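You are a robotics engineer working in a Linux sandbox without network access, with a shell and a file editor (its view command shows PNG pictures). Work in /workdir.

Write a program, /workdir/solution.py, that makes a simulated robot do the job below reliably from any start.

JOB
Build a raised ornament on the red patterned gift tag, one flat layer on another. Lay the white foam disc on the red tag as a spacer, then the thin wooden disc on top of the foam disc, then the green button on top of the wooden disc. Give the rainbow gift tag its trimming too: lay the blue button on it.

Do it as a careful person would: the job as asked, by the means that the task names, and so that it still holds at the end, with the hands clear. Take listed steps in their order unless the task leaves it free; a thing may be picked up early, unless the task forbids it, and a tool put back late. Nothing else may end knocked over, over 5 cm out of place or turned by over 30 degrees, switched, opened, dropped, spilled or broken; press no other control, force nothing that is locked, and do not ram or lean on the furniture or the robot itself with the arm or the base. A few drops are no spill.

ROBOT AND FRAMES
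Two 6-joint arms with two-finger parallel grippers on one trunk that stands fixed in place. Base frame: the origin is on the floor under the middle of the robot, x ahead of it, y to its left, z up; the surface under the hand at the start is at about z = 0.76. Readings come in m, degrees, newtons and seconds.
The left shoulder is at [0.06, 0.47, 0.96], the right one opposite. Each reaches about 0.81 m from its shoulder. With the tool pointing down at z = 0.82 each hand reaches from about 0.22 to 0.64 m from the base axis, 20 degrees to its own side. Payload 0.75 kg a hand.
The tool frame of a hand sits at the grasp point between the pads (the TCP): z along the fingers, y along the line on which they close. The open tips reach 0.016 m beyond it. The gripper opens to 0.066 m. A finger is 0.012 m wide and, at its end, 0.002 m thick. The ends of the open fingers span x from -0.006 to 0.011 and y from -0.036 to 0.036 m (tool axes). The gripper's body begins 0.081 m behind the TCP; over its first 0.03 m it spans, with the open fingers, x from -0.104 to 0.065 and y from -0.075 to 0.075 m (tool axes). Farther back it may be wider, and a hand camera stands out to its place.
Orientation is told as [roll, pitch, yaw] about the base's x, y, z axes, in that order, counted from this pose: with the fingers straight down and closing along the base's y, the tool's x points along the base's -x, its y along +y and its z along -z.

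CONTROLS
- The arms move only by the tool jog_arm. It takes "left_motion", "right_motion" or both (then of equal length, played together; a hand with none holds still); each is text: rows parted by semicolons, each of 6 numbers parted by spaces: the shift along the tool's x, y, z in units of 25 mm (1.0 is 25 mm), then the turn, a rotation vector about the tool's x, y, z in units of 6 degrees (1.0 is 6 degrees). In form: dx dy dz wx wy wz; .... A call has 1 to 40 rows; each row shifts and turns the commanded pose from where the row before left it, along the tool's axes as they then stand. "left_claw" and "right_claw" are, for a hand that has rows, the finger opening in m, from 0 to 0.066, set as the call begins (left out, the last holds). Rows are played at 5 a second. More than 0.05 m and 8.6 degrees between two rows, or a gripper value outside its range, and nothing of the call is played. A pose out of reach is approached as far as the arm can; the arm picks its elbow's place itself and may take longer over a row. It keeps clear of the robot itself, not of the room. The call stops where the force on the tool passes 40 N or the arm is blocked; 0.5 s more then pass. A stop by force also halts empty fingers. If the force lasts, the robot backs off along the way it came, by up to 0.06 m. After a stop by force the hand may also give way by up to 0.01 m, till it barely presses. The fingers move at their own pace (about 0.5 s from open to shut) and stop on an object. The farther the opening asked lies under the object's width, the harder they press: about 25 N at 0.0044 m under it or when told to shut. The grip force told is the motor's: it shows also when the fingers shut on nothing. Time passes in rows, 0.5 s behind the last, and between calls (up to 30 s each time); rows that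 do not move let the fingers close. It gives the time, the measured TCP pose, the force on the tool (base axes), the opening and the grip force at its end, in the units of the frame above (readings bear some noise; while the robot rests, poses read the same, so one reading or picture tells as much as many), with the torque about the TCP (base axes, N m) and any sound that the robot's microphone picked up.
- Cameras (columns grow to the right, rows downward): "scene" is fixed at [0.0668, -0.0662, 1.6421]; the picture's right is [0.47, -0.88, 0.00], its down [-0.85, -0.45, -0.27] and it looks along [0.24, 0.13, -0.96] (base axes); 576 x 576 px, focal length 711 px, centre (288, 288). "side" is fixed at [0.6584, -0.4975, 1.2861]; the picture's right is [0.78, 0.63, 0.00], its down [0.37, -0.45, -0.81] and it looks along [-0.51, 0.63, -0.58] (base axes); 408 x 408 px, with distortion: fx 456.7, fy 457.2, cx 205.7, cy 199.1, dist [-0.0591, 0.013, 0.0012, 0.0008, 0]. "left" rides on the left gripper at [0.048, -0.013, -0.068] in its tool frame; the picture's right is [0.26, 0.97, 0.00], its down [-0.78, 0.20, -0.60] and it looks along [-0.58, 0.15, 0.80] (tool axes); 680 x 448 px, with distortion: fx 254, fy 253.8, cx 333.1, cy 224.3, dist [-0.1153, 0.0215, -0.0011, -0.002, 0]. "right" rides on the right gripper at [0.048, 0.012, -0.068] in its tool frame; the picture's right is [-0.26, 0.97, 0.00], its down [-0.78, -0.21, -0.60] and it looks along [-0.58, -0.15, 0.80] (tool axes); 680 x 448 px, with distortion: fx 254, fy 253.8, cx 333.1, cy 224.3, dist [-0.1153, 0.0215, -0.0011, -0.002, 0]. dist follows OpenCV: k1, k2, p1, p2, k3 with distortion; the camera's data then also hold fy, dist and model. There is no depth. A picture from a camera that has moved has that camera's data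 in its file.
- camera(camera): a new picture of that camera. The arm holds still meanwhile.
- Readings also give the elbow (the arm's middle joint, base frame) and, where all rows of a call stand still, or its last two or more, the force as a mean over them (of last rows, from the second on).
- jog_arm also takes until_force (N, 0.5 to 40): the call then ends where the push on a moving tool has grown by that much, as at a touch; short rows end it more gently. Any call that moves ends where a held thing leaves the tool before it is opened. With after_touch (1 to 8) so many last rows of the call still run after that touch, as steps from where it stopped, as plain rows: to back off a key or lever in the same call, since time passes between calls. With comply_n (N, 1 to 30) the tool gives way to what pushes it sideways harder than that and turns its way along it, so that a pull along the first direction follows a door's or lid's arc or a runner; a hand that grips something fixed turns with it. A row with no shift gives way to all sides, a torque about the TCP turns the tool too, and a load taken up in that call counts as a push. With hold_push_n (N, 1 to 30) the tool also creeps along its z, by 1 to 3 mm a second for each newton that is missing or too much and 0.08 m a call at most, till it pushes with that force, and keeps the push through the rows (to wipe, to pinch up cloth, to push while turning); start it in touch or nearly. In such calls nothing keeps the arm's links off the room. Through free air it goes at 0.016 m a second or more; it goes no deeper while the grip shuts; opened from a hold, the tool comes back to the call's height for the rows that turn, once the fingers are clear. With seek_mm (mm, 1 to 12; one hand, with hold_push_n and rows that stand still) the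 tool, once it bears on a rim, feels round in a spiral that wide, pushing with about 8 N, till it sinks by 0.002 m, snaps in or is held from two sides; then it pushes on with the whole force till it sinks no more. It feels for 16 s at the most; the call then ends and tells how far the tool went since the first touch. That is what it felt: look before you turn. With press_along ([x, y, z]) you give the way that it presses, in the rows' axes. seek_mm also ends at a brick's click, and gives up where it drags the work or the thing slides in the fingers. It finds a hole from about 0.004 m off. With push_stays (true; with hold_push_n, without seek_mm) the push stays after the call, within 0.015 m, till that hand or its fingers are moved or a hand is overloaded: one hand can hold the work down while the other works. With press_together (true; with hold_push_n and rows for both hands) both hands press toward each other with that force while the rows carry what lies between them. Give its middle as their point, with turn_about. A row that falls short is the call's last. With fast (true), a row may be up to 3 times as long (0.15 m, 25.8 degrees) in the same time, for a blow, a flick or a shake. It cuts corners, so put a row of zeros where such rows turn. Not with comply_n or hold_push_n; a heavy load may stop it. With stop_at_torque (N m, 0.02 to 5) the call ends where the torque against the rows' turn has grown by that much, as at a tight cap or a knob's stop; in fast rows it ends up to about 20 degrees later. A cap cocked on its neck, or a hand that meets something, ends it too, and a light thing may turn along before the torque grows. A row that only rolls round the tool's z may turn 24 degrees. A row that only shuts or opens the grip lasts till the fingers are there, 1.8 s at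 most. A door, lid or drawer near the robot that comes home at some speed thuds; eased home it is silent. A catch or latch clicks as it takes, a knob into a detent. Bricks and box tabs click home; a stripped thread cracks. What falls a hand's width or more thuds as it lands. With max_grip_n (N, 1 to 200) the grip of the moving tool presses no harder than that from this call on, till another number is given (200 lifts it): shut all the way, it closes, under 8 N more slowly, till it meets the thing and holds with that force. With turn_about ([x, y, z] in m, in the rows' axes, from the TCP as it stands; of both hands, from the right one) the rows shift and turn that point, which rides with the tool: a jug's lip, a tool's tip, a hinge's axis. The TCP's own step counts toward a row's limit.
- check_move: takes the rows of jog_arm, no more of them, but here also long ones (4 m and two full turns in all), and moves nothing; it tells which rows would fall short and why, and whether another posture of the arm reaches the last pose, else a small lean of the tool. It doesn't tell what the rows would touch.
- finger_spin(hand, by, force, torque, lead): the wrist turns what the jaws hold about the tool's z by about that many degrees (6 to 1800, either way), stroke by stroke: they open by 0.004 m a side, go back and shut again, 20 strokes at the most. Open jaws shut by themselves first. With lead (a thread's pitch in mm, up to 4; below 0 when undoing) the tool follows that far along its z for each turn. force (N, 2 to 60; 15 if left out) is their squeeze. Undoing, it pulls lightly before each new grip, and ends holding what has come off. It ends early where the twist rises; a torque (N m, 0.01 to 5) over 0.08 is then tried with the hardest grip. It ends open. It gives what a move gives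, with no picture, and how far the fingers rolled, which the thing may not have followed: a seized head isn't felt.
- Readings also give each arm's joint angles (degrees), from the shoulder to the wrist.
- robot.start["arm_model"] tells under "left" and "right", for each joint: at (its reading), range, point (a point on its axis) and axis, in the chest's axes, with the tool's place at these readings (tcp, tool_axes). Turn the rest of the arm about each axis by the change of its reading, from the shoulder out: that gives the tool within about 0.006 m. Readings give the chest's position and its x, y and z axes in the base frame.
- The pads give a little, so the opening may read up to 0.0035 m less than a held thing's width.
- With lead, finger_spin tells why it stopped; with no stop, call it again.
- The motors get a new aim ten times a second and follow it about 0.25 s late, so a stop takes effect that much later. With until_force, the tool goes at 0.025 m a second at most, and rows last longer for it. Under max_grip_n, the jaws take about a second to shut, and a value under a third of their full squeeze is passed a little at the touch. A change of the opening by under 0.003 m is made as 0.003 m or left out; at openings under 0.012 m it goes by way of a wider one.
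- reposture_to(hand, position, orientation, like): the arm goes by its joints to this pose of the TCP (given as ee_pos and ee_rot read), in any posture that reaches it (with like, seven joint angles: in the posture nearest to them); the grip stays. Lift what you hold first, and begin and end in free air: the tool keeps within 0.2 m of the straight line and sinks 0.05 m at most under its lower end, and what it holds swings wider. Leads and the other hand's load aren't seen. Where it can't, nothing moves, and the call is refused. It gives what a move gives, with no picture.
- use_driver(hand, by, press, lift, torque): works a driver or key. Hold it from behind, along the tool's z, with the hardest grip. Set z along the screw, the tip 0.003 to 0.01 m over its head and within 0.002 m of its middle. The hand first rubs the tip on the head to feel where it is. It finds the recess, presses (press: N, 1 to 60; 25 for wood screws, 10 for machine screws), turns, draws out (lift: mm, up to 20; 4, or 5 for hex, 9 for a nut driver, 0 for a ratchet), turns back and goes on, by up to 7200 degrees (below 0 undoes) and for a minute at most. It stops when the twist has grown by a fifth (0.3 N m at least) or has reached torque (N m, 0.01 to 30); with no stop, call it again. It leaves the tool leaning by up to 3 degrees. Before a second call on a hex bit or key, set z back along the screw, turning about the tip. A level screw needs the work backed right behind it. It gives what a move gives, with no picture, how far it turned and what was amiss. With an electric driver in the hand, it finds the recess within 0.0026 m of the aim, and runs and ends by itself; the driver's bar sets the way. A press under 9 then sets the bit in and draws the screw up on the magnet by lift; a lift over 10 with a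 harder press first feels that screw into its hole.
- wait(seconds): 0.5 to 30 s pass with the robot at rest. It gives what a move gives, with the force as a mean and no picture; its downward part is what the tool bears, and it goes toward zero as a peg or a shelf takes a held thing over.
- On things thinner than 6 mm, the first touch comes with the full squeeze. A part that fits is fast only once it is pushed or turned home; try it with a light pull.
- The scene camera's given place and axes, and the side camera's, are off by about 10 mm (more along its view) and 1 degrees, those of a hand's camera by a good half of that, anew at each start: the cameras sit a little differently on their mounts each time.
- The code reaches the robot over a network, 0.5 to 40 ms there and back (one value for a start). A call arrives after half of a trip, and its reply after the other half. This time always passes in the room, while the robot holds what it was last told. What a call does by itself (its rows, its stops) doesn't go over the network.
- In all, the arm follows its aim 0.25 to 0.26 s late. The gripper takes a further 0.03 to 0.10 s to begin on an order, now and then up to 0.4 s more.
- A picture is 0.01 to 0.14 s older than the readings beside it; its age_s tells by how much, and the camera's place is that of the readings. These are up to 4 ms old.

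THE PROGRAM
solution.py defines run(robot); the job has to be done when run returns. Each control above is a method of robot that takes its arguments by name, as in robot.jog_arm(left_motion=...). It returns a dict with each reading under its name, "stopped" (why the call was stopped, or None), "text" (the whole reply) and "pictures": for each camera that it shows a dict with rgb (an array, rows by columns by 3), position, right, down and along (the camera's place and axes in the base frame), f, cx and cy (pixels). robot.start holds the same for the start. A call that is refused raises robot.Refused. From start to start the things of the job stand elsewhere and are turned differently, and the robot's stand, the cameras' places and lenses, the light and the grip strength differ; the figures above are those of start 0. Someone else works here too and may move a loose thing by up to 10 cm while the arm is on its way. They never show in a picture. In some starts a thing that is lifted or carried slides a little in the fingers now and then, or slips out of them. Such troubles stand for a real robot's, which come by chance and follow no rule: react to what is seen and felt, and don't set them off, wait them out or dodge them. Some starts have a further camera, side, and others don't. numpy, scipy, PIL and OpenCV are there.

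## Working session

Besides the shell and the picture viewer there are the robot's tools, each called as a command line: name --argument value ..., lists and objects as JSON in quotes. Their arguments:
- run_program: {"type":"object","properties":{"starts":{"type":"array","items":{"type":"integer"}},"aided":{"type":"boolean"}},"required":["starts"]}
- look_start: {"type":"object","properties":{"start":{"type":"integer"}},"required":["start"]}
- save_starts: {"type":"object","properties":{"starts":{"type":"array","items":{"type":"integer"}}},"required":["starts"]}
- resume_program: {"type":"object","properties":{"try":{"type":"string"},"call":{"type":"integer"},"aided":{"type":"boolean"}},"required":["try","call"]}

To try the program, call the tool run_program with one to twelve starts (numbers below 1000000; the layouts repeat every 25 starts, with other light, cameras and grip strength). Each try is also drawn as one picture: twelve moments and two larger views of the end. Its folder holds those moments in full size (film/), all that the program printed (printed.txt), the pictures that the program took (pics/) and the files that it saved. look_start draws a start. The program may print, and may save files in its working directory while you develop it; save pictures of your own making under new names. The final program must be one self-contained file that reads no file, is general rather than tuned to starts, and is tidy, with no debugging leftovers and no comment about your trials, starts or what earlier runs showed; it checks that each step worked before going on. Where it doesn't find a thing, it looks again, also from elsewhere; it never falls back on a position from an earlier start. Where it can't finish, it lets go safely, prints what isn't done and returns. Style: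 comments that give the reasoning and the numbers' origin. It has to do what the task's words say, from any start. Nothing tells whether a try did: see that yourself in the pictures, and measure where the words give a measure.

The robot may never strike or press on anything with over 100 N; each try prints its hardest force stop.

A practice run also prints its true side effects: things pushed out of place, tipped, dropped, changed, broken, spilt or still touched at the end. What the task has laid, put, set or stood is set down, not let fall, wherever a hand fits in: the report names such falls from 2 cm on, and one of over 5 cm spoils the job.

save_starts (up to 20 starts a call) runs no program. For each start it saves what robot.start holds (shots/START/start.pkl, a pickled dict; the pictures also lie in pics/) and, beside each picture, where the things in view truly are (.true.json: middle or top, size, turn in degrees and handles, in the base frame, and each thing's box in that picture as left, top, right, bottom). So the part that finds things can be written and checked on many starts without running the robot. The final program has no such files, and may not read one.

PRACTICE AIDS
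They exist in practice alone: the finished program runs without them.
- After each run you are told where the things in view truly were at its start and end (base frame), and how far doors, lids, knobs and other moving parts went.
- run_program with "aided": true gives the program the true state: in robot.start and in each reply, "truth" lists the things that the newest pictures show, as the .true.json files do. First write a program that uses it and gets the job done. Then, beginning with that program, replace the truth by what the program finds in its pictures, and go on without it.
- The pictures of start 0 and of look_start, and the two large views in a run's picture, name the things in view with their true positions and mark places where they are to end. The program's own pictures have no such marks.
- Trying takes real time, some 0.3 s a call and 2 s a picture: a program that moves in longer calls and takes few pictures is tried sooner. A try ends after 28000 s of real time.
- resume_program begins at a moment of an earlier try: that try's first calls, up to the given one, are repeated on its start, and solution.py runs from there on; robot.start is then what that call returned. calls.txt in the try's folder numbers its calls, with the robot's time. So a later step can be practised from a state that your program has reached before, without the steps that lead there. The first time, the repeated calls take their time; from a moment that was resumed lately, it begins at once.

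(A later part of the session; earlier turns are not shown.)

```bash
cd /workdir && grep -n 'log(' solution.py; sed -n 1,420p solution.py
```

```text
157:        logs = np.log(rgb)
158:        colour = np.dstack([np.log(rgb.mean(2)), logs[..., 0] - logs[..., 1], logs[..., 1] - logs[..., 2]])
"""Stack foam disc, wooden disc and green button on the red gift tag, and lay the blue button on the rainbow tag.

The things are 3 to 7 mm thick, while the arms' readings are off by millimetres and degrees. So all is measured
in the pictures: each hand camera is placed against its own fingertips, and each of its pictures is laid over the
scene camera's picture of the table, which tells where the hand truly is. The last millimetres down are felt.
"""
import copy
import itertools
from collections import namedtuple

import cv2
import numpy as np
from scipy import ndimage
from scipy.optimize import least_squares
from scipy.spatial.transform import Rotation

MM = 0.001
TABLE = 0.76            # height of the table top, from the task
MAT = 2 * MM            # thickness of the dark craft mat
AREA = (0.19, 0.80, -0.45, 0.45)    # x and y range of the table that the scene camera shows
DISC_AREA = (0.20, 0.68, -0.38, 0.38)       # the part of it that the hands can work in

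# Colours are told as log ratios (brightness, red/green, green/blue) less those of the table's wood in the same
# picture, which takes out exposure and colour cast. The ranges (low to high) span matt to glossy, with a margin.
# The sizes are measured on the things. grip is the squeeze in N, gentle for the foam; rim is the usual fall in
# brightness across a disc's edge.
Disc = namedtuple("Disc", "name radius height grip rim low high")
FOAM = Disc("white foam disc", 15 * MM, 7 * MM, 4, 0.4, (-0.35, -0.19, -0.32), (0.9, -0.05, -0.12))
WOOD = Disc("wooden disc", 12.5 * MM, 4 * MM, 20, 0.1, (-0.6, -0.04, -0.06), (0.5, 0.10, 0.14))
GREEN = Disc("green button", 8 * MM, 3 * MM, 20, 0.6, (-1.2, -0.85, -0.19), (0.3, -0.19, 0.22))
BLUE = Disc("blue button", 8 * MM, 3 * MM, 20, 0.6, (-1.2, -0.62, -0.90), (0.3, -0.14, -0.33))
DISCS = (FOAM, WOOD, GREEN, BLUE)

# A tag is a rectangle with two cut corners. Its tints (red/green, green/blue) run from the square end to the cut end.
Tag = namedtuple("Tag", "name length width cut height tints")
RED = Tag("red gift tag", 127 * MM, 70 * MM, 20 * MM, 0.4 * MM, ((0.7, -0.36), (0.7, -0.36)))
RAINBOW = Tag("rainbow gift tag", 109 * MM, 60 * MM, 16 * MM, 3 * MM,
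              ((0.15, -0.48), (0.05, -0.44), (-0.14, -0.25), (-0.16, -0.17), (-0.11, -0.15), (-0.04, -0.13),
               (0.17, -0.24), (0.21, -0.30)))
TAGS = (RED, RAINBOW)

BASES = {FOAM: RED, WOOD: FOAM, GREEN: WOOD, BLUE: RAINBOW}     # what goes on what, in the order asked

# A fingertip in the tool frame, measured from the fingers' outlines in the hand cameras: its end edge runs along x,
# and the slopes tell how its two long edges spread (x, y outward) for each metre back from the end.
TIP_Z, TIP_NEAR, TIP_FAR, TIP_THICK = 16 * MM, 9.3 * MM, -0.45 * MM, 2 * MM
SLOPE_NEAR, SLOPE_FAR = (0.206, 0.435), (-0.350, 0.097)
OPEN = 0.066

UP = np.array([0.0, 0.0, 1.0])
STRAIGHT_DOWN = np.diag([-1.0, 1.0, -1.0])      # the tool's axes at zero roll, pitch and yaw


# ---------------------------------------------------------------- poses

def pose_of(position, axes):
    pose = np.eye(4)
    pose[:3, :3], pose[:3, 3] = axes, position
    return pose


def apply(pose, points):
    return np.asarray(points) @ pose[:3, :3].T + pose[:3, 3]


def nudged(pose, change):
    """The pose shifted by change[:3] and turned about its own origin by the rotation vector change[3:]."""
    return pose_of(pose[:3, 3] + change[:3], Rotation.from_rotvec(change[3:]).as_matrix() @ pose[:3, :3])


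def difference(pose, other):
    """The change for which nudged(other, change) is pose."""
    return np.r_[pose[:3, 3] - other[:3, 3], Rotation.from_matrix(pose[:3, :3] @ other[:3, :3].T).as_rotvec()]


def shifted(pose, shift):
    return pose_of(pose[:3, 3] + shift, pose[:3, :3])


def square_axes(axes):
    """The true rotation nearest to axes that were told rounded."""
    u, _, v = np.linalg.svd(axes)
    return u @ v


def spread(metres, degrees):
    return np.r_[[metres] * 3, [np.radians(degrees)] * 3]


def circle(count):
    angles = np.arange(count) * 2 * np.pi / count
    return np.c_[np.cos(angles), np.sin(angles)]


def heading(yaw):
    return np.array([np.cos(yaw), np.sin(yaw), 0.0])


def apart(a, b):
    """Distance seen from above."""
    return float(np.hypot(a[0] - b[0], a[1] - b[1]))


# ---------------------------------------------------------------- pictures

def told_pose(picture):
    return pose_of(picture["position"], square_axes(np.array([picture[k] for k in ("right", "down", "along")]).T))


def to_pixels(picture, points):
    """Pixel places of points in the camera's frame; far-off directions are cut, as the lens model folds back there."""
    depth = np.maximum(points[..., 2], np.hypot(points[..., 0], points[..., 1]) / 2.4 + 1e-6)
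    x, y = points[..., 0] / depth, points[..., 1] / depth
    k1, k2, p1, p2, k3 = (float(k) for k in picture.get("dist", (0,) * 5))
    r2 = x * x + y * y
    gain = 1 + r2 * (k1 + r2 * (k2 + r2 * k3))
    u = picture["f"] * (x * gain + 2 * p1 * x * y + p2 * (r2 + 2 * x * x)) + picture["cx"]
    v = picture.get("fy", picture["f"]) * (y * gain + p1 * (r2 + 2 * y * y) + 2 * p2 * x * y) + picture["cy"]
    return np.stack([u, v], -1) - 0.5


def sample(image, pixels):
    return ndimage.map_coordinates(image, [pixels[..., 1], pixels[..., 0]], order=1, mode="nearest")


def blur(image, sigma):
    return cv2.GaussianBlur(image, (0, 0), sigma)


def shrink(mask, cells):
    kernel = np.ones((2 * cells + 1,) * 2, np.uint8)
    return cv2.erode(mask.astype(np.uint8), kernel, borderValue=0) > 0


def grid(area, step, height):
    """Points of a level grid, rows along y and columns along x."""
    x, y = np.meshgrid(np.arange(area[0], area[1], step), np.arange(area[2], area[3], step))
    return np.dstack([x, y, np.full_like(x, height)]).astype(np.float32)


def around(place, reach):
    return place[0] - reach, place[0] + reach, place[1] - reach, place[1] + reach


def is_dark(colour):
    """Dark and without a tint: the robot, or the mat."""
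    return (colour[..., 0] < -0.55) & (np.hypot(colour[..., 1] + 0.1, colour[..., 2] + 0.2) < 0.25)


class View:
    """A picture with the pose of its camera, its colours against the table's, and a mask of the usable pixels."""

    def __init__(self, picture):
        self.picture = picture
        self.pose = told_pose(picture)
        rgb = picture["rgb"].astype(np.float32) + 12        # the 12 calms the grain in dark parts
        logs = np.log(rgb)
        colour = np.dstack([np.log(rgb.mean(2)), logs[..., 0] - logs[..., 1], logs[..., 1] - logs[..., 2]])
        some = cv2.blur(colour, (5, 5))[::4, ::4].reshape(-1, 3)
        # The table is most of what is bright and has about the tint of light wood, whatever the colour cast.
        bright = some[:, 0] > np.percentile(some[:, 0], 95) - 0.6
        woody = bright & (abs(some[:, 1] - 0.17) < 0.25) & (abs(some[:, 2] - 0.35) < 0.27)
        self.colour = colour - np.median(some[woody if woody.sum() > 100 else bright], 0)
        self.usable = shrink(np.ones(rgb.shape[:2], bool), 2).astype(np.uint8)

    def pixels(self, points):
        points = np.asarray(points)
        return to_pixels(self.picture, apply(np.linalg.inv(self.pose).astype(points.dtype), points))

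    def cover(self, points, margin=4):
        """Marks the outline of a convex body, given by its corner points, as not showing the table."""
        outline = cv2.convexHull(np.round(self.pixels(points)).astype(np.int32))
        cv2.fillConvexPoly(self.usable, outline, 0)
        cv2.polylines(self.usable, [outline], True, 0, 2 * margin)

    def without(self, points):
        """A copy of the view with that body covered."""
        view = copy.copy(self)
        view.usable = self.usable.copy()
        view.cover(points, 2)
        return view

    def from_above(self, points, step):
        """The colours at the points of a grid, and which of them are seen, at 17 degrees to the table or steeper."""
        pixels = self.pixels(points).astype(np.float32)
        distance = np.linalg.norm(points - self.pose[:3, 3].astype(np.float32), axis=-1)
        seen = cv2.remap(self.usable, pixels, None, cv2.INTER_NEAREST) > 0
        seen &= self.pose[2, 3] - points[..., 2] > 0.3 * distance
        source = self.colour
        if seen.any():
            pixels_a_cell = step * self.picture["f"] / np.median(distance[seen])
            if pixels_a_cell > 1.3:
                source = blur(source, 0.4 * pixels_a_cell)
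        return cv2.remap(source, pixels, None, cv2.INTER_LINEAR, borderMode=cv2.BORDER_REPLICATE), seen


# ---------------------------------------------------------------- the hand camera against its fingers

def finger_edges(gap):
    """Points on the three straight edges of each fingertip's outline, with the edges' directions and the side."""
    far = np.array([TIP_FAR, gap / 2, TIP_Z])
    near = np.array([TIP_NEAR, gap / 2, TIP_Z])
    outer = near + [0, TIP_THICK, 0]
    length = 28 * MM                                        # farther back the finger is rounded
    lines = ((far + np.r_[SLOPE_FAR, -1] * length, far, np.linspace(0, 0.93, 14)),
             (far, near, np.linspace(0.2, 0.8, 6)),
             (outer, outer + np.r_[SLOPE_NEAR, -1] * length, np.linspace(0.08, 1, 14)))
    rows = [np.r_[(a + (b - a) * t) * (1, side, 1), (b - a) * (1, side, 1), side]
            for side in (-1, 1) for a, b, parts in lines for t in parts]
    rows = np.array(rows)
    return rows[:, :3], rows[:, 3:6], rows[:, 6]


def finger_outline(picture, mount, gap):
    """Pixel places of the edge points and the normals that point away from the finger."""
    points, directions, sides = finger_edges(gap)
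    to_camera = np.linalg.inv(mount)
    pixels = to_pixels(picture, apply(to_camera, points))
    along = to_pixels(picture, apply(to_camera, points + 0.01 * directions)) - pixels
    along /= np.linalg.norm(along, axis=1, keepdims=True)
    return pixels, np.c_[along[:, 1], -along[:, 0]] * sides[:, None]


def fit_mount(shots, nominal):
    """The camera's pose in the tool frame from (picture, gap) pairs, and the share of edge points that fit it."""
    greys = [np.sqrt(picture["rgb"].astype(np.float32).mean(2) + 4) for picture, _ in shots]
    # The camera sits some 5 mm off its told place: first try all shifts up to 20 mm for the strongest outline.
    steps = np.arange(-19.5, 20, 1.5) * MM
    shifts = np.array(np.meshgrid(steps, steps, steps)).reshape(3, -1).T
    contrast = 0
    for (picture, gap), grey in zip(shots, greys):
        normals = finger_outline(picture, nominal, gap)[1]
        pixels = to_pixels(picture, apply(np.linalg.inv(nominal), finger_edges(gap)[0] - shifts[:, None]))
        soft = blur(grey, 2)
        contrast = contrast + (sample(soft, pixels + 4 * normals) - sample(soft, pixels - 4 * normals)).mean(1)
    change = np.r_[shifts[contrast.argmax()], 0, 0, 0]
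    for reach in (8, 4, 2):
        offsets = np.arange(-reach, reach + 0.1, 0.25)
        found = []
        for (picture, gap), grey in zip(shots, greys):
            pixels, normals = finger_outline(picture, nudged(nominal, change), gap)
            profiles = sample(grey, pixels[:, None] + normals[:, None] * offsets[:, None])
            rise = ndimage.gaussian_filter1d(profiles, 3, axis=1, order=1)
            # A finger in front of the dark mat has no edge; such points are left out.
            found.append((pixels + normals * offsets[rise.argmax(1), None], rise.max(1) > 0.08))

        def misses(trial):
            parts = []
            for (picture, gap), (edges, clear) in zip(shots, found):
                pixels, normals = finger_outline(picture, nudged(nominal, trial), gap)
                parts.append(((edges - pixels) * normals).sum(1) * clear)
            return np.r_[np.concatenate(parts), 0.3 * trial / spread(6 * MM, 0.6)]

        fit = least_squares(misses, change, loss="cauchy", f_scale=0.3, x_scale=spread(MM, 0.6))
        change = fit.x
    fitting = (abs(fit.fun[:-6]) < 0.7) & np.concatenate([clear for _, clear in found])
    return nudged(nominal, change), fitting.mean()


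def cover_fingers(view, tool, gap):
    """Masks both fingers, slice by slice; from 30 mm behind the tip on they bulge outward."""
    def slice_at(back, side):
        bulge = 0.9 * max(0.0, back - 30 * MM)
        near, far = TIP_NEAR + SLOPE_NEAR[0] * back, TIP_FAR + SLOPE_FAR[0] * back
        inner, outer = gap / 2 + SLOPE_FAR[1] * back, gap / 2 + TIP_THICK + SLOPE_NEAR[1] * back + bulge
        return [(x, side * y, TIP_Z - back) for x, y in
                ((far, inner), (near, inner), (near + 0.3 * bulge, outer), (far, outer))]

    for side in (-1, 1):
        for back in np.arange(0, 70, 5) * MM:
            view.cover(apply(tool, slice_at(back, side) + slice_at(back + 5 * MM, side)))


# ---------------------------------------------------------------- the hand camera against the table

def detail(colour, seen):
    """The fine pattern of a top view at an even contrast: wood grain counts, soft shadows and gloss do not."""
    weight = seen.astype(np.float32)[..., None]

    def mean(values, sigma):
        return blur(values * weight, sigma).reshape(values.shape) / (blur(weight, sigma)[..., None] + 1e-6)

    pattern = mean(colour, 1.0) - mean(colour, 3.5)
    strength = mean((pattern ** 2).sum(2, keepdims=True), 5.0)
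    return pattern * weight / np.sqrt(strength + 0.02 ** 2), shrink(seen, 3)


class TableMap:
    """The scene camera's picture, used as a map on which the hand cameras' pictures are placed."""

    def __init__(self, view):
        self.view = view

    def ground(self, camera, step):
        """A grid on the table and on the mat, as far as a camera at that pose sees it well."""
        height = camera[2, 3] - TABLE
        x0, x1, y0, y1 = around(camera[:3, 3] + 0.8 * height * camera[:3, 2], min(2.2 * height, 0.35))
        points = grid((max(x0, AREA[0]), max(x1, AREA[0] + 0.1), y0, y1), step, TABLE)
        colour = self.view.from_above(points, step)[0]
        points[..., 2] += MAT * (blur(is_dark(colour).astype(np.float32), 3 * MM / step) > 0.4)
        return points

    def search(self, view, tool):
        """A first pose for the view: the best match among turns of up to 7.5 degrees about the tool's TCP."""
        step, slack = 5 * MM, 12                            # the scene camera may be off by 50 mm on the table
        points = self.ground(view.pose, step)
        pattern, known = detail(*self.view.from_above(points, step))
        pattern = np.pad(pattern * known[..., None], ((slack, slack), (slack, slack), (0, 0)))
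        mount = np.linalg.inv(tool) @ view.pose
        best, best_pose = -np.inf, view.pose
        turns = np.radians(np.arange(-7.5, 8, 3))
        for turn in np.array(np.meshgrid(turns, turns, turns)).reshape(3, -1).T:
            view.pose = nudged(tool, np.r_[0, 0, 0, turn]) @ mount
            own, seen = detail(*view.from_above(points, step))
            own *= seen[..., None]
            match = cv2.matchTemplate(pattern, own, cv2.TM_CCORR) / np.sqrt((own ** 2).sum() + 1)
            if match.max() > best:
                row, column = np.unravel_index(match.argmax(), match.shape)
                best, best_pose = match.max(), shifted(view.pose, np.array([column - slack, row - slack, 0]) * step)
        view.pose = best_pose

    def equations(self, view, points, step):
        """Normal equations for changes of (the view's pose, the scene camera's pose), and the patterns' likeness."""
        own, seen = detail(*view.from_above(points, step))
        mapped, known = detail(*self.view.from_above(points, step))
        both = seen & known
        if both.sum() < 200:
            return np.zeros((12, 12)), np.zeros(12), 0.0
        dot = [blur((a * b).sum(2), 6)[both] for a, b in ((own, mapped), (own, own), (mapped, mapped))]
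        likeness = dot[0] / np.sqrt(dot[1] * dot[2] + 1e-6)
        slope_y, slope_x = (slope[both] for slope in np.gradient((own + mapped) / 2, step, axis=(0, 1)))
        columns = []
        for camera, sign in ((view.pose, 1), (self.view.pose, -1)):
            # How the pattern slides over the table when that camera is shifted or turned.
            ray = (points[both] - camera[:3, 3])[:, None]
            slope = np.stack([slope_x, slope_y, -(slope_x * ray[..., 0] + slope_y * ray[..., 1]) / ray[..., 2]], -1)
            columns += [sign * slope, sign * np.cross(ray, slope)]
        jacobian = np.concatenate(columns, -1).reshape(-1, 12)
        miss = (own - mapped)[both]
        # Patches that differ (a thing moved, or stands high) count little; about 20 cells share one error.
        weight = np.repeat(np.clip(likeness, 0.05, 1) ** 2 / (1 + (miss ** 2).sum(1)) / 20, 3)
        weighted = jacobian.T * weight
        return weighted @ jacobian, weighted @ miss.ravel(), float(likeness.mean())

    def place(self, views, doubts):
        """Refines the poses of the views, coarse to fine; returns how well each matches the map, from 0 to 1.

        doubts(poses) gives what speaks against the poses (the views', then the scene camera's), in standard
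        deviations.
        """
        everyone = list(views) + [self.view]
        size = 6 * len(everyone)
        for step, rounds in ((4 * MM, 8), (2 * MM, 5), (1.3 * MM, 3)):
            grounds = [self.ground(view.pose, step) for view in views]
            for _ in range(rounds):
                def doubts_after(change):
                    return doubts([nudged(view.pose, part) for view, part in zip(everyone, change.reshape(-1, 6))])

                now = doubts_after(np.zeros(size))
                slopes = np.array([(doubts_after(1e-6 * unit) - now) / 1e-6 for unit in np.eye(size)])
                matrix, vector, likeness = slopes @ slopes.T, -slopes @ now, []
                for i, (view, points) in enumerate(zip(views, grounds)):
                    block, part, alike = self.equations(view, points, step)
                    index = np.r_[6 * i:6 * i + 6, size - 6:size]
                    matrix[np.ix_(index, index)] += block
                    vector[index] += part
                    likeness.append(alike)
                for view, change in zip(everyone, np.linalg.solve(matrix, vector).reshape(-1, 6)):
                    view.pose = nudged(view.pose, change)
        return likeness



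# ---------------------------------------------------------------- finding the things

EDGE_WEIGHTS = np.array([1.0, 2.5, 2.5], np.float32)       # tints differ less than brightness, and shadows spare them


def has_colour(colour, disc):
    return ((colour >= disc.low) & (colour <= disc.high)).all(-1)


def find_disc(view, disc, area, foot=TABLE, doubted=()):
    """The likeliest middle of a disc that rests at height foot, to about 1 mm, and a score from 0 to 1.

    A place scores if it has the disc's colour just inside the rim, and a step to another colour (for wood on
    wood: to the shadow at its foot) nearly all round. Each time that it is listed as doubted costs it a quarter.
    """
    step = MM
    pad = int(disc.radius / step) + 7
    points = grid(np.array(area) + np.array([-1, 1, -1, 1]) * pad * step, step, foot + disc.height)
    colour, seen = view.from_above(points, step)
    colour = blur(colour, 0.7)
    fits = has_colour(colour, disc) & seen
    ring = np.zeros((2 * pad + 1,) * 2, np.float32)
    cv2.circle(ring, (pad, pad), int(round(disc.radius / step)) - 3, 1, 2)
    likely = cv2.filter2D(fits.astype(np.float32), -1, ring / ring.sum()) > 0.6
    trust = np.ones(likely.shape)
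    for place in doubted:
        trust[np.linalg.norm(points[..., :2] - place[:2], axis=-1) < 2 * disc.radius] *= 0.75
    cells = np.argwhere(likely[pad:-pad, pad:-pad]) + pad

    def on_circle(image, middles, radius):
        offsets = np.round(circle(24) * radius / step).astype(int)
        return image[middles[:, :1] + offsets[:, 1], middles[:, 1:] + offsets[:, 0]]

    best = (None, 0.0)
    for first in range(0, len(cells), 20000):
        middles = cells[first:first + 20000]
        inside, outside = disc.radius - 1.6 * MM, disc.radius + 1.6 * MM
        fall = (on_circle(colour, middles, inside) - on_circle(colour, middles, outside)) * EDGE_WEIGHTS
        edge = np.tanh(np.maximum(fall[..., 0] / disc.rim, np.hypot(fall[..., 1], fall[..., 2]) / 0.4))
        edge *= on_circle(seen, middles, outside) & on_circle(fits, middles, disc.radius - 3 * MM)
        # The weaker half of the rim decides, so that corners between other things don't pass.
        score = 0.7 * np.sort(edge, axis=1)[:, 3:15].mean(1) + 0.3 * edge.mean(1)
        # Nor does a strip of table between two things: where the colour runs on outside, a rim has to show too.
        alike = on_circle(fits, middles, outside + 3 * MM)
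        score = np.minimum(score, ((edge * alike).sum(1) + 1) / (alike.sum(1) + 1)) * trust[tuple(middles.T)]
        if score.max() > best[1]:
            best = (np.r_[points[tuple(middles[score.argmax()])][:2], foot].astype(float), float(score.max()))
```

```bash
cd /workdir && sed -n 421,860p solution.py
```

```text
    return best


def fit_disc(view, disc, guess, reach):
    """The middle of a disc's foot from a close view, which may show only a part of it, and a score from 0 to 1.

    Its outline, the far half of the top rim and the near half of the foot rim, is laid where the colour changes most.
    """
    step = 0.25 * MM
    camera = view.pose[:3, 3]
    points = grid(around(guess, disc.radius + reach + 1.5 * disc.height + 3 * MM), step, guess[2] + disc.height)
    colour, seen = view.from_above(points, step)
    colour = blur(colour, 0.4 * MM / step)
    slope_y, slope_x = np.gradient(colour * EDGE_WEIGHTS, step / MM, axis=(0, 1))
    normals = circle(48)
    top = guess[:2] + normals * disc.radius * 0.98          # the edges are slightly rounded
    near = normals @ (camera[:2] - guess[:2]) > 0
    # Seen in the plane of the top, the foot lies a little nearer to the camera.
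    outline = top + near[:, None] * (camera[:2] - top) * disc.height / (camera[2] - guess[2])
    inside = top - normals * 1.3 * MM
    if disc is WOOD:                                        # on the table, little but its shaded side stands out
        outline, normals = np.r_[outline, top[near]], np.r_[normals, normals[near]]
    shifts = np.argwhere(np.ones((2 * int(reach / step) + 1,) * 2)) - int(reach / step)

    def at(image, places):
        cells = np.round((places - points[0, 0, :2]) / step).astype(int) + shifts[:, None]
        return image[np.clip(cells[..., 1], 0, image.shape[0] - 1), np.clip(cells[..., 0], 0, image.shape[1] - 1)]

    strength = np.linalg.norm(at(slope_x, outline) * normals[:, :1] + at(slope_y, outline) * normals[:, 1:], axis=-1)
    # The rim of a disc below is told apart by green/blue, the one tint that shade and the red tag's glow leave alone.
    tint = at(colour[..., 2], outline - normals * MM)
    strength *= (tint > disc.low[2] - 0.08) & (tint < disc.high[2] + 0.15)
    # Hidden parts count neither way, but a quarter of the outline has to show.
    shown = at(seen, outline)
    score = (strength / (strength + 0.15) * shown).sum(1) / np.maximum(shown.sum(1), len(outline) / 4)
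    coloured = at(has_colour(colour, disc) & seen, inside).sum(1) / np.maximum(at(seen, inside).sum(1), 1)
    score *= np.minimum(1, 0.2 + 1.2 * coloured)
    return guess + np.r_[shifts[score.argmax()] * step, 0], float(score.max())


def tag_picture(tag, turn, step):
    """The tints of a tag seen from above, with zeros round it."""
    half = int(0.56 * np.hypot(tag.length, tag.width) / step)
    offsets = np.dstack(np.meshgrid(*[np.arange(-half, half + 1) * step] * 2))
    stations = ((np.arange(len(tag.tints)) + 0.5) / len(tag.tints) - 0.5) * tag.length
    along = offsets @ heading(turn)[:2]
    tints = np.dstack([np.interp(along, stations, channel) for channel in np.array(tag.tints).T])
    return (tints * (beyond_tag(tag, turn, offsets) < 0)[..., None]).astype(np.float32)


def beyond_tag(tag, turn, offsets):
    """How far outside a tag's outline the points at these offsets from its middle lie."""
    along = offsets @ heading(turn)[:2]
    across = abs(offsets @ heading(turn + np.pi / 2)[:2]) - tag.width / 2
    corner = (along - tag.length / 2 + across + tag.cut) / np.sqrt(2)
    return np.max([abs(along) - tag.length / 2, across, corner], axis=0)


def find_tag(views, tag, known=None):
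    """A tag's middle and turn from views that may each show a part, and a score: the share of it that is seen right.

    A part alone may fit in several ways, so the known middle and turn are kept if they fit nearly as well.
    """
    step = 2 * MM
    points = grid(np.array(AREA) + (-0.08, 0, 0, 0), step, TABLE)
    total = np.zeros(points.shape[:2] + (2,), np.float32)
    count = np.zeros(points.shape[:2], np.float32)
    for view in views:
        colour, seen = view.from_above(points, step)
        seen &= ~is_dark(colour)                            # an arm is in the way
        if tag is not RED:
            seen &= colour[..., 1] < 0.42                   # the red tag would pass for a very strong pink
        total += colour[..., 1:] * seen[..., None]
        count += seen
    evidence = np.dstack([total / np.maximum(count, 1)[..., None], np.minimum(count, 1)])

    def gains(turn):
        """By how much the tag explains the tints better than bare table does, for each place of its middle."""
        tints = tag_picture(tag, turn, step)
        energy = (tints ** 2).sum(2)
        gain = cv2.matchTemplate(evidence, np.dstack([2 * tints, -energy]), cv2.TM_CCORR) / energy.sum()
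        return np.pad(gain, len(tints) // 2)

    best = (None, 0.0, 0.0)
    for turn in np.radians(np.arange(0, 360, 5)):
        gain = gains(turn)
        if gain.max() > best[2]:
            best = (points.reshape(-1, 3)[gain.argmax()].astype(float), turn, float(gain.max()))
    if known is not None:
        column, row = np.round((known[0] - points[0, 0])[:2] / step).astype(int)
        gain = float(gains(known[1])[row, column])
        if gain > 0.93 * best[2]:
            best = (*known, gain)
    return best


# ---------------------------------------------------------------- an arm

JOINTS = [0, 1, 3, 4, 5, 6]         # the readings list a seventh joint, which is fixed
# Friction holds each joint about this far behind its command, whichever way it moves (shoulder to wrist).
FRICTION = np.radians([0.22, 1.1, 0.4, 0.28, 0.42, 0.25])
# The last stretch to an exact pose: wider than the friction's play, and with the signs of a move downward.
RUN_UP = np.radians([0.9, 3.2, 1.5, 1.2, -2.0, 0.9])
MOST_SAG = np.radians(2.5)                                  # a centimetre at the tool is about 1 degree at a joint
CREEP = np.array([-0.8, 0, 0]) * MM                         # how far the tool creeps on after that, as it sinks
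ROW_SHIFT, ROW_TURN = 25 * MM, np.radians(6)                # the units of jog_arm
WRIST = 0.2                         # from the TCP back to where the wrist's axes meet
LIMB = 0.303                        # the length of the upper arm, and of the forearm, in arm_model
REACH = 0.59                        # from the shoulder to the wrist, with the elbow still bent by 26 degrees
LEAST_BEND = np.radians(20)         # with the wrist straighter, its two rolling joints swing wide on a small move
# To spare its trunk, the robot keeps these corners of the hand (tool frame) ahead of this x, as check_move tells.
TRUNK = 0.18
HAND = [(x, side * y, z) for side in (-1, 1) for x, y, z in
        ((0.01, 0.023, TIP_Z), (0.025, 0.058, -0.05), (-0.025, 0.05, -0.05), (0.022, 0, -WRIST))]


class Trouble(Exception):
    """A step can't go on as it was planned."""


def pointing(yaw, tilt=0.0):
    """Tool axes with the fingers leaning by tilt toward the direction yaw, and closing level across it."""
    return Rotation.from_euler("ZY", [yaw, -tilt]).as_matrix() @ STRAIGHT_DOWN


def between(start, goal, parts):
    change = difference(goal, start)
    return [nudged(start, change * part) for part in parts]


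class Arm:
    """Moves one arm to where it is truly wanted, in spite of its friction and of the offset of its readings."""

    def __init__(self, robot, side):
        self.robot, self.side = robot, side
        self.outward = 1 if side == "left" else -1
        model, chest = robot.start["arm_model"][side], np.array(robot.start["chest position"])
        self.zero = np.radians(model["at"])[JOINTS]
        self.axes = np.array(model["axis"])[JOINTS]
        self.axes /= np.linalg.norm(self.axes, axis=1, keepdims=True)
        self.pivots = np.array(model["point"])[JOINTS] + chest
        self.shoulder = self.pivots[1]
        self.home = pose_of(np.array(model["tcp"]) + chest, square_axes(np.array(model["tool_axes"]).T))
        self.note(robot.start)
        self.command = self.reading
        self.offset = np.zeros(6)           # from the read pose to the true one
        self.sag = np.zeros(6)              # command less reading at which the joints are slack
        self.mount = None                   # the camera's pose in the tool frame
        self.disc = None                    # the disc in the fingers
        self.held = None                    # the middle of its foot in the tool frame

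    @property
    def tool(self):
        return nudged(self.reading, self.offset)

    @property
    def slack(self):
        """The command that asks for no move."""
        return self.forward(self.angles + self.sag)[0]

    def holds(self):
        """The pads give, so the opening reads up to 3.5 mm under the held disc's width; foam gives up to 10 more."""
        return -MM < 2 * self.disc.radius - self.gap < (13.5 if self.disc is FOAM else 3.5) * MM

    def note(self, reply):
        def told(name):
            return np.array(reply[f"{self.side}_{name}"], float)

        self.reading = pose_of(told("ee_pos"),
                               Rotation.from_euler("xyz", told("ee_rot"), degrees=True).as_matrix() @ STRAIGHT_DOWN)
        self.angles = self.solve(self.reading, np.radians(told("joint angles"))[JOINTS])
        self.gap, self.force = float(told("finger_gap")), told("wrist_force")

    def forward(self, angles):
        """The tool's pose at these joint angles, and how it changes with each."""
        chain, axes, pivots = np.eye(4), [], []
        for axis, pivot, turn in zip(self.axes, self.pivots, angles - self.zero):
            axes.append(chain[:3, :3] @ axis)
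            pivots.append(apply(chain, pivot))
            rotation = cv2.Rodrigues(axis * turn)[0]
            chain = chain @ pose_of(pivot - rotation @ pivot, rotation)
        pose = chain @ self.home
        return pose, np.c_[np.cross(axes, pose[:3, 3] - pivots), axes].T

    def solve(self, pose, angles):
        for _ in range(15):
            now, slopes = self.forward(angles)
            change = np.linalg.solve(slopes.T @ slopes + 1e-5 * np.eye(6), slopes.T @ difference(pose, now))
            angles = angles + np.clip(change, -0.3, 0.3)
            angles[2] = max(angles[2], np.radians(15))      # the elbow is never put straight
            if abs(change).max() < 1e-5:
                break
        return angles

    def posture(self, pose):
        """How far from the shoulder the wrist is when the tool has this pose, and by what angle it is bent."""
        pose = nudged(pose, -self.offset)
        line = apply(pose, [0, 0, -WRIST]) - self.shoulder
        stretch = np.linalg.norm(line)
        dip = np.arccos(min(stretch / (2 * LIMB), 1)) - np.arcsin(line[2] / stretch)    # the elbow points up
        forearm = np.cos(dip) * heading(np.arctan2(line[1], line[0])) - np.sin(dip) * UP
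        return stretch, np.arccos(np.clip(forearm @ pose[:3, 2], -1, 1))

    def clears_trunk(self, pose):
        return apply(nudged(pose, -self.offset), HAND)[:, 0].min() > TRUNK

    def play(self, poses, claw=None, **options):
        """Leads the commanded pose through the poses, within jog_arm's limits for a row and for a call."""
        rows = []
        for pose in poses:
            change = difference(pose, self.command)
            count = int(max(np.linalg.norm(change[:3]) / 0.045, np.linalg.norm(change[3:]) / np.radians(8))) + 1
            for part in between(self.command, pose, np.arange(1, count + 1) / count):
                row = difference(part, self.command).reshape(2, 3) @ self.command[:3, :3] / [[ROW_SHIFT], [ROW_TURN]]
                rows.append(" ".join(f"{value:.5f}" for value in row.ravel()))
                self.command = part
        if claw is not None:
            options[f"{self.side}_claw"] = claw
        for first in range(0, len(rows), 40):
            reply = self.robot.jog_arm(**{f"{self.side}_motion": ";".join(rows[first:first + 40])}, **options)
            self.note(reply)
            if reply["stopped"] or "out of reach" in reply["text"]:
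                self.command = self.reading         # the robot's own aim has ended about there
                raise Trouble(reply["stopped"] or f"the {self.side} arm can't reach its pose")

    def aim(self, aims, **options):
        self.play([self.forward(angles + self.sag)[0] for angles in aims], **options)

    def check_near(self, goal):
        """Friction and sag explain a miss of up to some 15 mm and 3 degrees; beyond twice that, something is wrong."""
        if (abs(difference(self.reading, goal)) > spread(30 * MM, 6)).any():
            self.command, self.sag = self.reading, np.zeros(6)
            raise Trouble(f"the {self.side} arm is far off its pose")

    def travel(self, goal, pace=30 * MM, **options):
        """A straight move, good to a few millimetres: each joint is commanded ahead by its friction."""
        goal = nudged(goal, -self.offset)
        change = difference(goal, self.reading)
        size = max(np.linalg.norm(change[:3]) / pace, np.linalg.norm(change[3:]) / np.radians(7))
        parts = np.linspace(0, 1, int(1.5 * size) + 3)[1:]
        aims, angles = [], self.angles
        for pose in between(self.reading, goal, parts ** 2 * (3 - 2 * parts)):      # eased at both ends
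            before, angles = angles, self.solve(pose, angles)
            aims.append(angles + FRICTION * np.tanh((angles - before) / np.radians(0.03)))
        self.aim(aims + [aims[-1], angles], **options)
        self.check_near(goal)

    def rise_to(self, height):
        """Straight up. What a try falls short by, the next one aims too high by."""
        aim = pose_of(np.r_[self.tool[:2, 3], height], self.tool[:3, :3])
        for _ in range(3):
            if self.tool[2, 3] > height - 3 * MM:
                break
            self.travel(aim)
            aim = shifted(aim, (height - self.tool[2, 3]) * UP)

    def arrive(self, goal):
        """Gets to the goal within a millimetre. Friction repeats if every joint comes the same way each time, so
        the miss of one short run-up is made good in the next."""
        goal = nudged(shifted(goal, -CREEP), -self.offset)
        angles = self.solve(goal, self.angles)
        for tolerance in np.linspace(0.6, 2.4, 10):
            self.aim([angles + np.sign(RUN_UP) * FRICTION - RUN_UP * part for part in (1, 1, 0.6, 0.3, 0.1, 0)])
            self.check_near(goal)
            self.sag = np.clip(self.sag + 0.7 * (angles - self.angles), -MOST_SAG, MOST_SAG)
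            miss = difference(self.reading, goal)
            roll = miss[3:] @ goal[:3, 0]       # it would set one fingertip higher than the other
            if max(np.hypot(*miss[:2]) / MM, abs(miss[2]) / (3 * MM), abs(roll) / np.radians(0.6)) < tolerance:
                return
        raise Trouble(f"the {self.side} arm doesn't settle at its pose")

    def sink(self, depth):
        self.play([shifted(self.command, -depth * UP)])

    def feel_down(self, height, beyond):
        """Goes on from arrive() to a touch that is expected with the TCP at that height, but no farther than beyond
        it; tells whether the touch came.

        On the way the force reads the friction, steady to 1 N, and a touch adds about 2.5 N for each millimetre.
        """
        forces = [self.force[2]]
        if self.tool[2, 3] > height + 5 * MM:
            self.sink(self.tool[2, 3] - height - 3.5 * MM)
        heights = [self.tool[2, 3]]
        while heights[-1] > height - beyond:
            forces.append(self.force[2])
            self.sink(1.1 * MM)
            heights.append(self.tool[2, 3])
            pushes = self.force[2] - np.median(forces) > 2.5 and heights[-2] - heights[-1] < 0.6 * MM
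            if pushes or (len(heights) > 4 and heights[-5] - heights[-1] < 0.8 * MM):
                return True
        # With the command left ahead, the tool would creep on; halfway back is the middle of the friction's play.
        self.play(between(self.command, self.slack, [0.55]))
        return False

    def ease_off(self, rise=0.25 * MM):
        """Takes the push off: the command rises in steps through the friction's play, till the tool creeps up."""
        slack, height = self.slack, self.tool[2, 3]
        for lift in np.array([-4, -1, 1.5, 4, 6.5]) * MM:
            self.play([shifted(slack, lift * UP)] * 4)
            if self.tool[2, 3] > height + rise:
                break

    def set_fingers(self, opening, force=200):
        """Under 8 N the fingers close slowly, so more rows are waited then."""
        self.play([self.command] * (6 if force < 8 else 2), claw=opening, max_grip_n=force)


# ---------------------------------------------------------------- the job

CLEAR = TABLE + 0.10                # TCP height at which an empty hand travels
MARGIN = 5 * MM                     # between each open finger and the disc that it is to take
SHUT = 2 * MM                       # shut on nothing, the fingers read under 1 mm
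CENTRED = 5 * MM                    # a disc this near to the middle of the one below counts as on top of it
ALIKE = 0.3                         # a picture that is placed right matches the map by 0.4 to 0.8
DISC_FOUND = 0.4                    # a disc in plain sight scores 0.6 to 1, a look-alike spot about 0.3
DISC_FITS = 0.35                    # likewise for its outline in a close view, where the fingers shade it
TAG_FOUND = 0.3                     # an arm or the pile may hide two thirds of a tag
# Places (x, y outward, yaw) from which a hand's camera sees its fingers against the light table, and the things.
STATIONS = ((0.33, 0.26, -1.0), (0.28, 0.33, -0.5), (0.42, 0.22, -1.9), (0.33, 0.08, -0.7))
TRIES = 9                           # for each disc: it may slip several times in a row
AWKWARD = 6                         # the cost of a grip that leans by 28 degrees, or has no room for a finger
Grip = namedtuple("Grip", "cost arm tilt pick_yaw lay_yaw")


def grip_pose(place, yaw, tilt):
    """The tool's pose on a disc at that place: the fingertips' lowest corner is level with the disc's foot.

    The more the fingers lean, the nearer to that corner the disc must be, or the tips' edge would pass over it.
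    """
    axes = pointing(yaw, tilt)
    lead = np.interp(tilt, np.radians([0, 15, 30]), [4.9, 2.7, 1.5]) * MM
    return pose_of(place - lead * heading(yaw) - axes @ [TIP_NEAR, 0, TIP_Z], axes)


def on_pile(foot):
    return foot[2] > TABLE + 5 * MM         # higher than on a tag or on the mat


def cylinder(disc, foot):
    rim = np.c_[circle(16) * disc.radius, np.zeros(16)] + foot
    return np.r_[rim, rim + disc.height * UP]


class Job:
    def __init__(self, robot):
        self.robot = robot
        self.arms = [Arm(robot, side) for side in ("left", "right")]
        self.map = None
        self.stations = itertools.cycle(STATIONS)
        self.squaring = itertools.cycle((True, True, False))
        self.calibrated = False
        self.places = {}                    # the middle of each found thing's foot
        self.turns = {}                     # the direction of each found tag's cut end
        self.touches = []                   # by how much the table was felt higher than it was seen, at each pick
        self.laid = set()                   # the discs that were set down, and seen, where they belong
        self.tries = dict.fromkeys(DISCS, 0)
        self.doubted = {disc: [] for disc in DISCS}     # places where a close look didn't bear out the disc

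    # ---- seeing

    def picture(self, camera):
        return self.robot.camera(camera=camera)["pictures"][camera]

    def scene_view(self):
        view = View(self.picture("scene"))
        view.pose = self.map.view.pose
        return view

    @staticmethod
    def hand_view(arm, picture, tool, gap):
        view = View(picture)
        view.pose = tool @ arm.mount
        cover_fingers(view, tool, gap)
        return view

    def calibrate(self):
        """Finds each hand camera's place on its hand, each arm's offset and the scene camera's true pose.

        Three pictures a hand, at three heights and openings: the known rise between them gives the map its scale.
        """
        x, y, yaw = next(self.stations)
        for arm in self.arms:
            arm.offset = np.zeros(6)
            self.park(arm)
        self.map = TableMap(View(self.picture("scene")))
        told = self.map.view.pose
        views, takes = [], []

        def doubts(poses):
            # The spreads are those that the task gives for the scene camera's mount and for the arms' readings.
            parts, last_arm, last_offset = [difference(poses[-1], told) / spread(15 * MM, 1.2)], None, None
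            for pose, (arm, reading) in zip(poses, takes):
                offset = difference(pose @ np.linalg.inv(arm.mount), reading)
                if arm is last_arm:         # so small a change of posture hardly changes the offset
                    parts.append((offset - last_offset) / spread(MM, 0.5))
                else:
                    parts.append(offset / spread(8 * MM, 4))
                last_arm, last_offset = arm, offset
            return np.concatenate(parts)

        for arm in self.arms:
            shots = []
            for height, opening in ((0.17, OPEN), (0.12, 0.048), (0.07, 0.03)):
                goal = pose_of([x, y * arm.outward, TABLE + height], pointing(yaw * arm.outward))
                arm.travel(goal, claw=opening)
                shots.append((self.picture(arm.side), arm.reading, arm.gap))
            self.park(arm)
            nominal = np.linalg.inv(shots[0][1]) @ told_pose(shots[0][0])
            arm.mount, share = fit_mount([(picture, gap) for picture, _, gap in shots], nominal)
            for picture, reading, gap in shots:
                views.append(self.hand_view(arm, picture, nudged(reading, arm.offset), gap))
                takes.append((arm, reading))
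                if picture is shots[0][0]:
                    self.map.search(views[-1], reading)
                likeness = self.map.place(views, doubts)
                arm.offset = difference(views[-1].pose @ np.linalg.inv(arm.mount), reading)
            if share < 0.6 or min(likeness) < ALIKE:
                raise Trouble(f"the {arm.side} camera's pictures don't fit the fingers or the table")
        self.calibrated = True

    def look(self, arm):
        """A picture from the hand, placed on the map, which also brings the arm's offset up to date."""
        view = self.hand_view(arm, self.picture(arm.side), arm.tool, arm.gap)
        expected, scene, to_tool = view.pose, self.map.view.pose, np.linalg.inv(arm.mount)

        def doubts(poses):
            # The offset changes by millimetres and a degree or two with the posture; the map stays as it is.
            return np.r_[difference(poses[0] @ to_tool, arm.tool) / spread(6 * MM, 2),
                         difference(poses[1], scene) / spread(1e-3 * MM, 1e-4)]

        likeness = self.map.place([view], doubts)[0]
        if likeness < ALIKE + 0.1:          # the offset may have changed by too much for small corrections
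            first, view.pose = (likeness, view.pose), expected
            self.map.search(view, arm.tool)
            likeness, view.pose = max(first, (self.map.place([view], doubts)[0], view.pose), key=lambda fit: fit[0])
        if likeness > ALIKE:
            arm.offset = difference(view.pose @ to_tool, arm.reading)
        else:
            view.pose = expected
```

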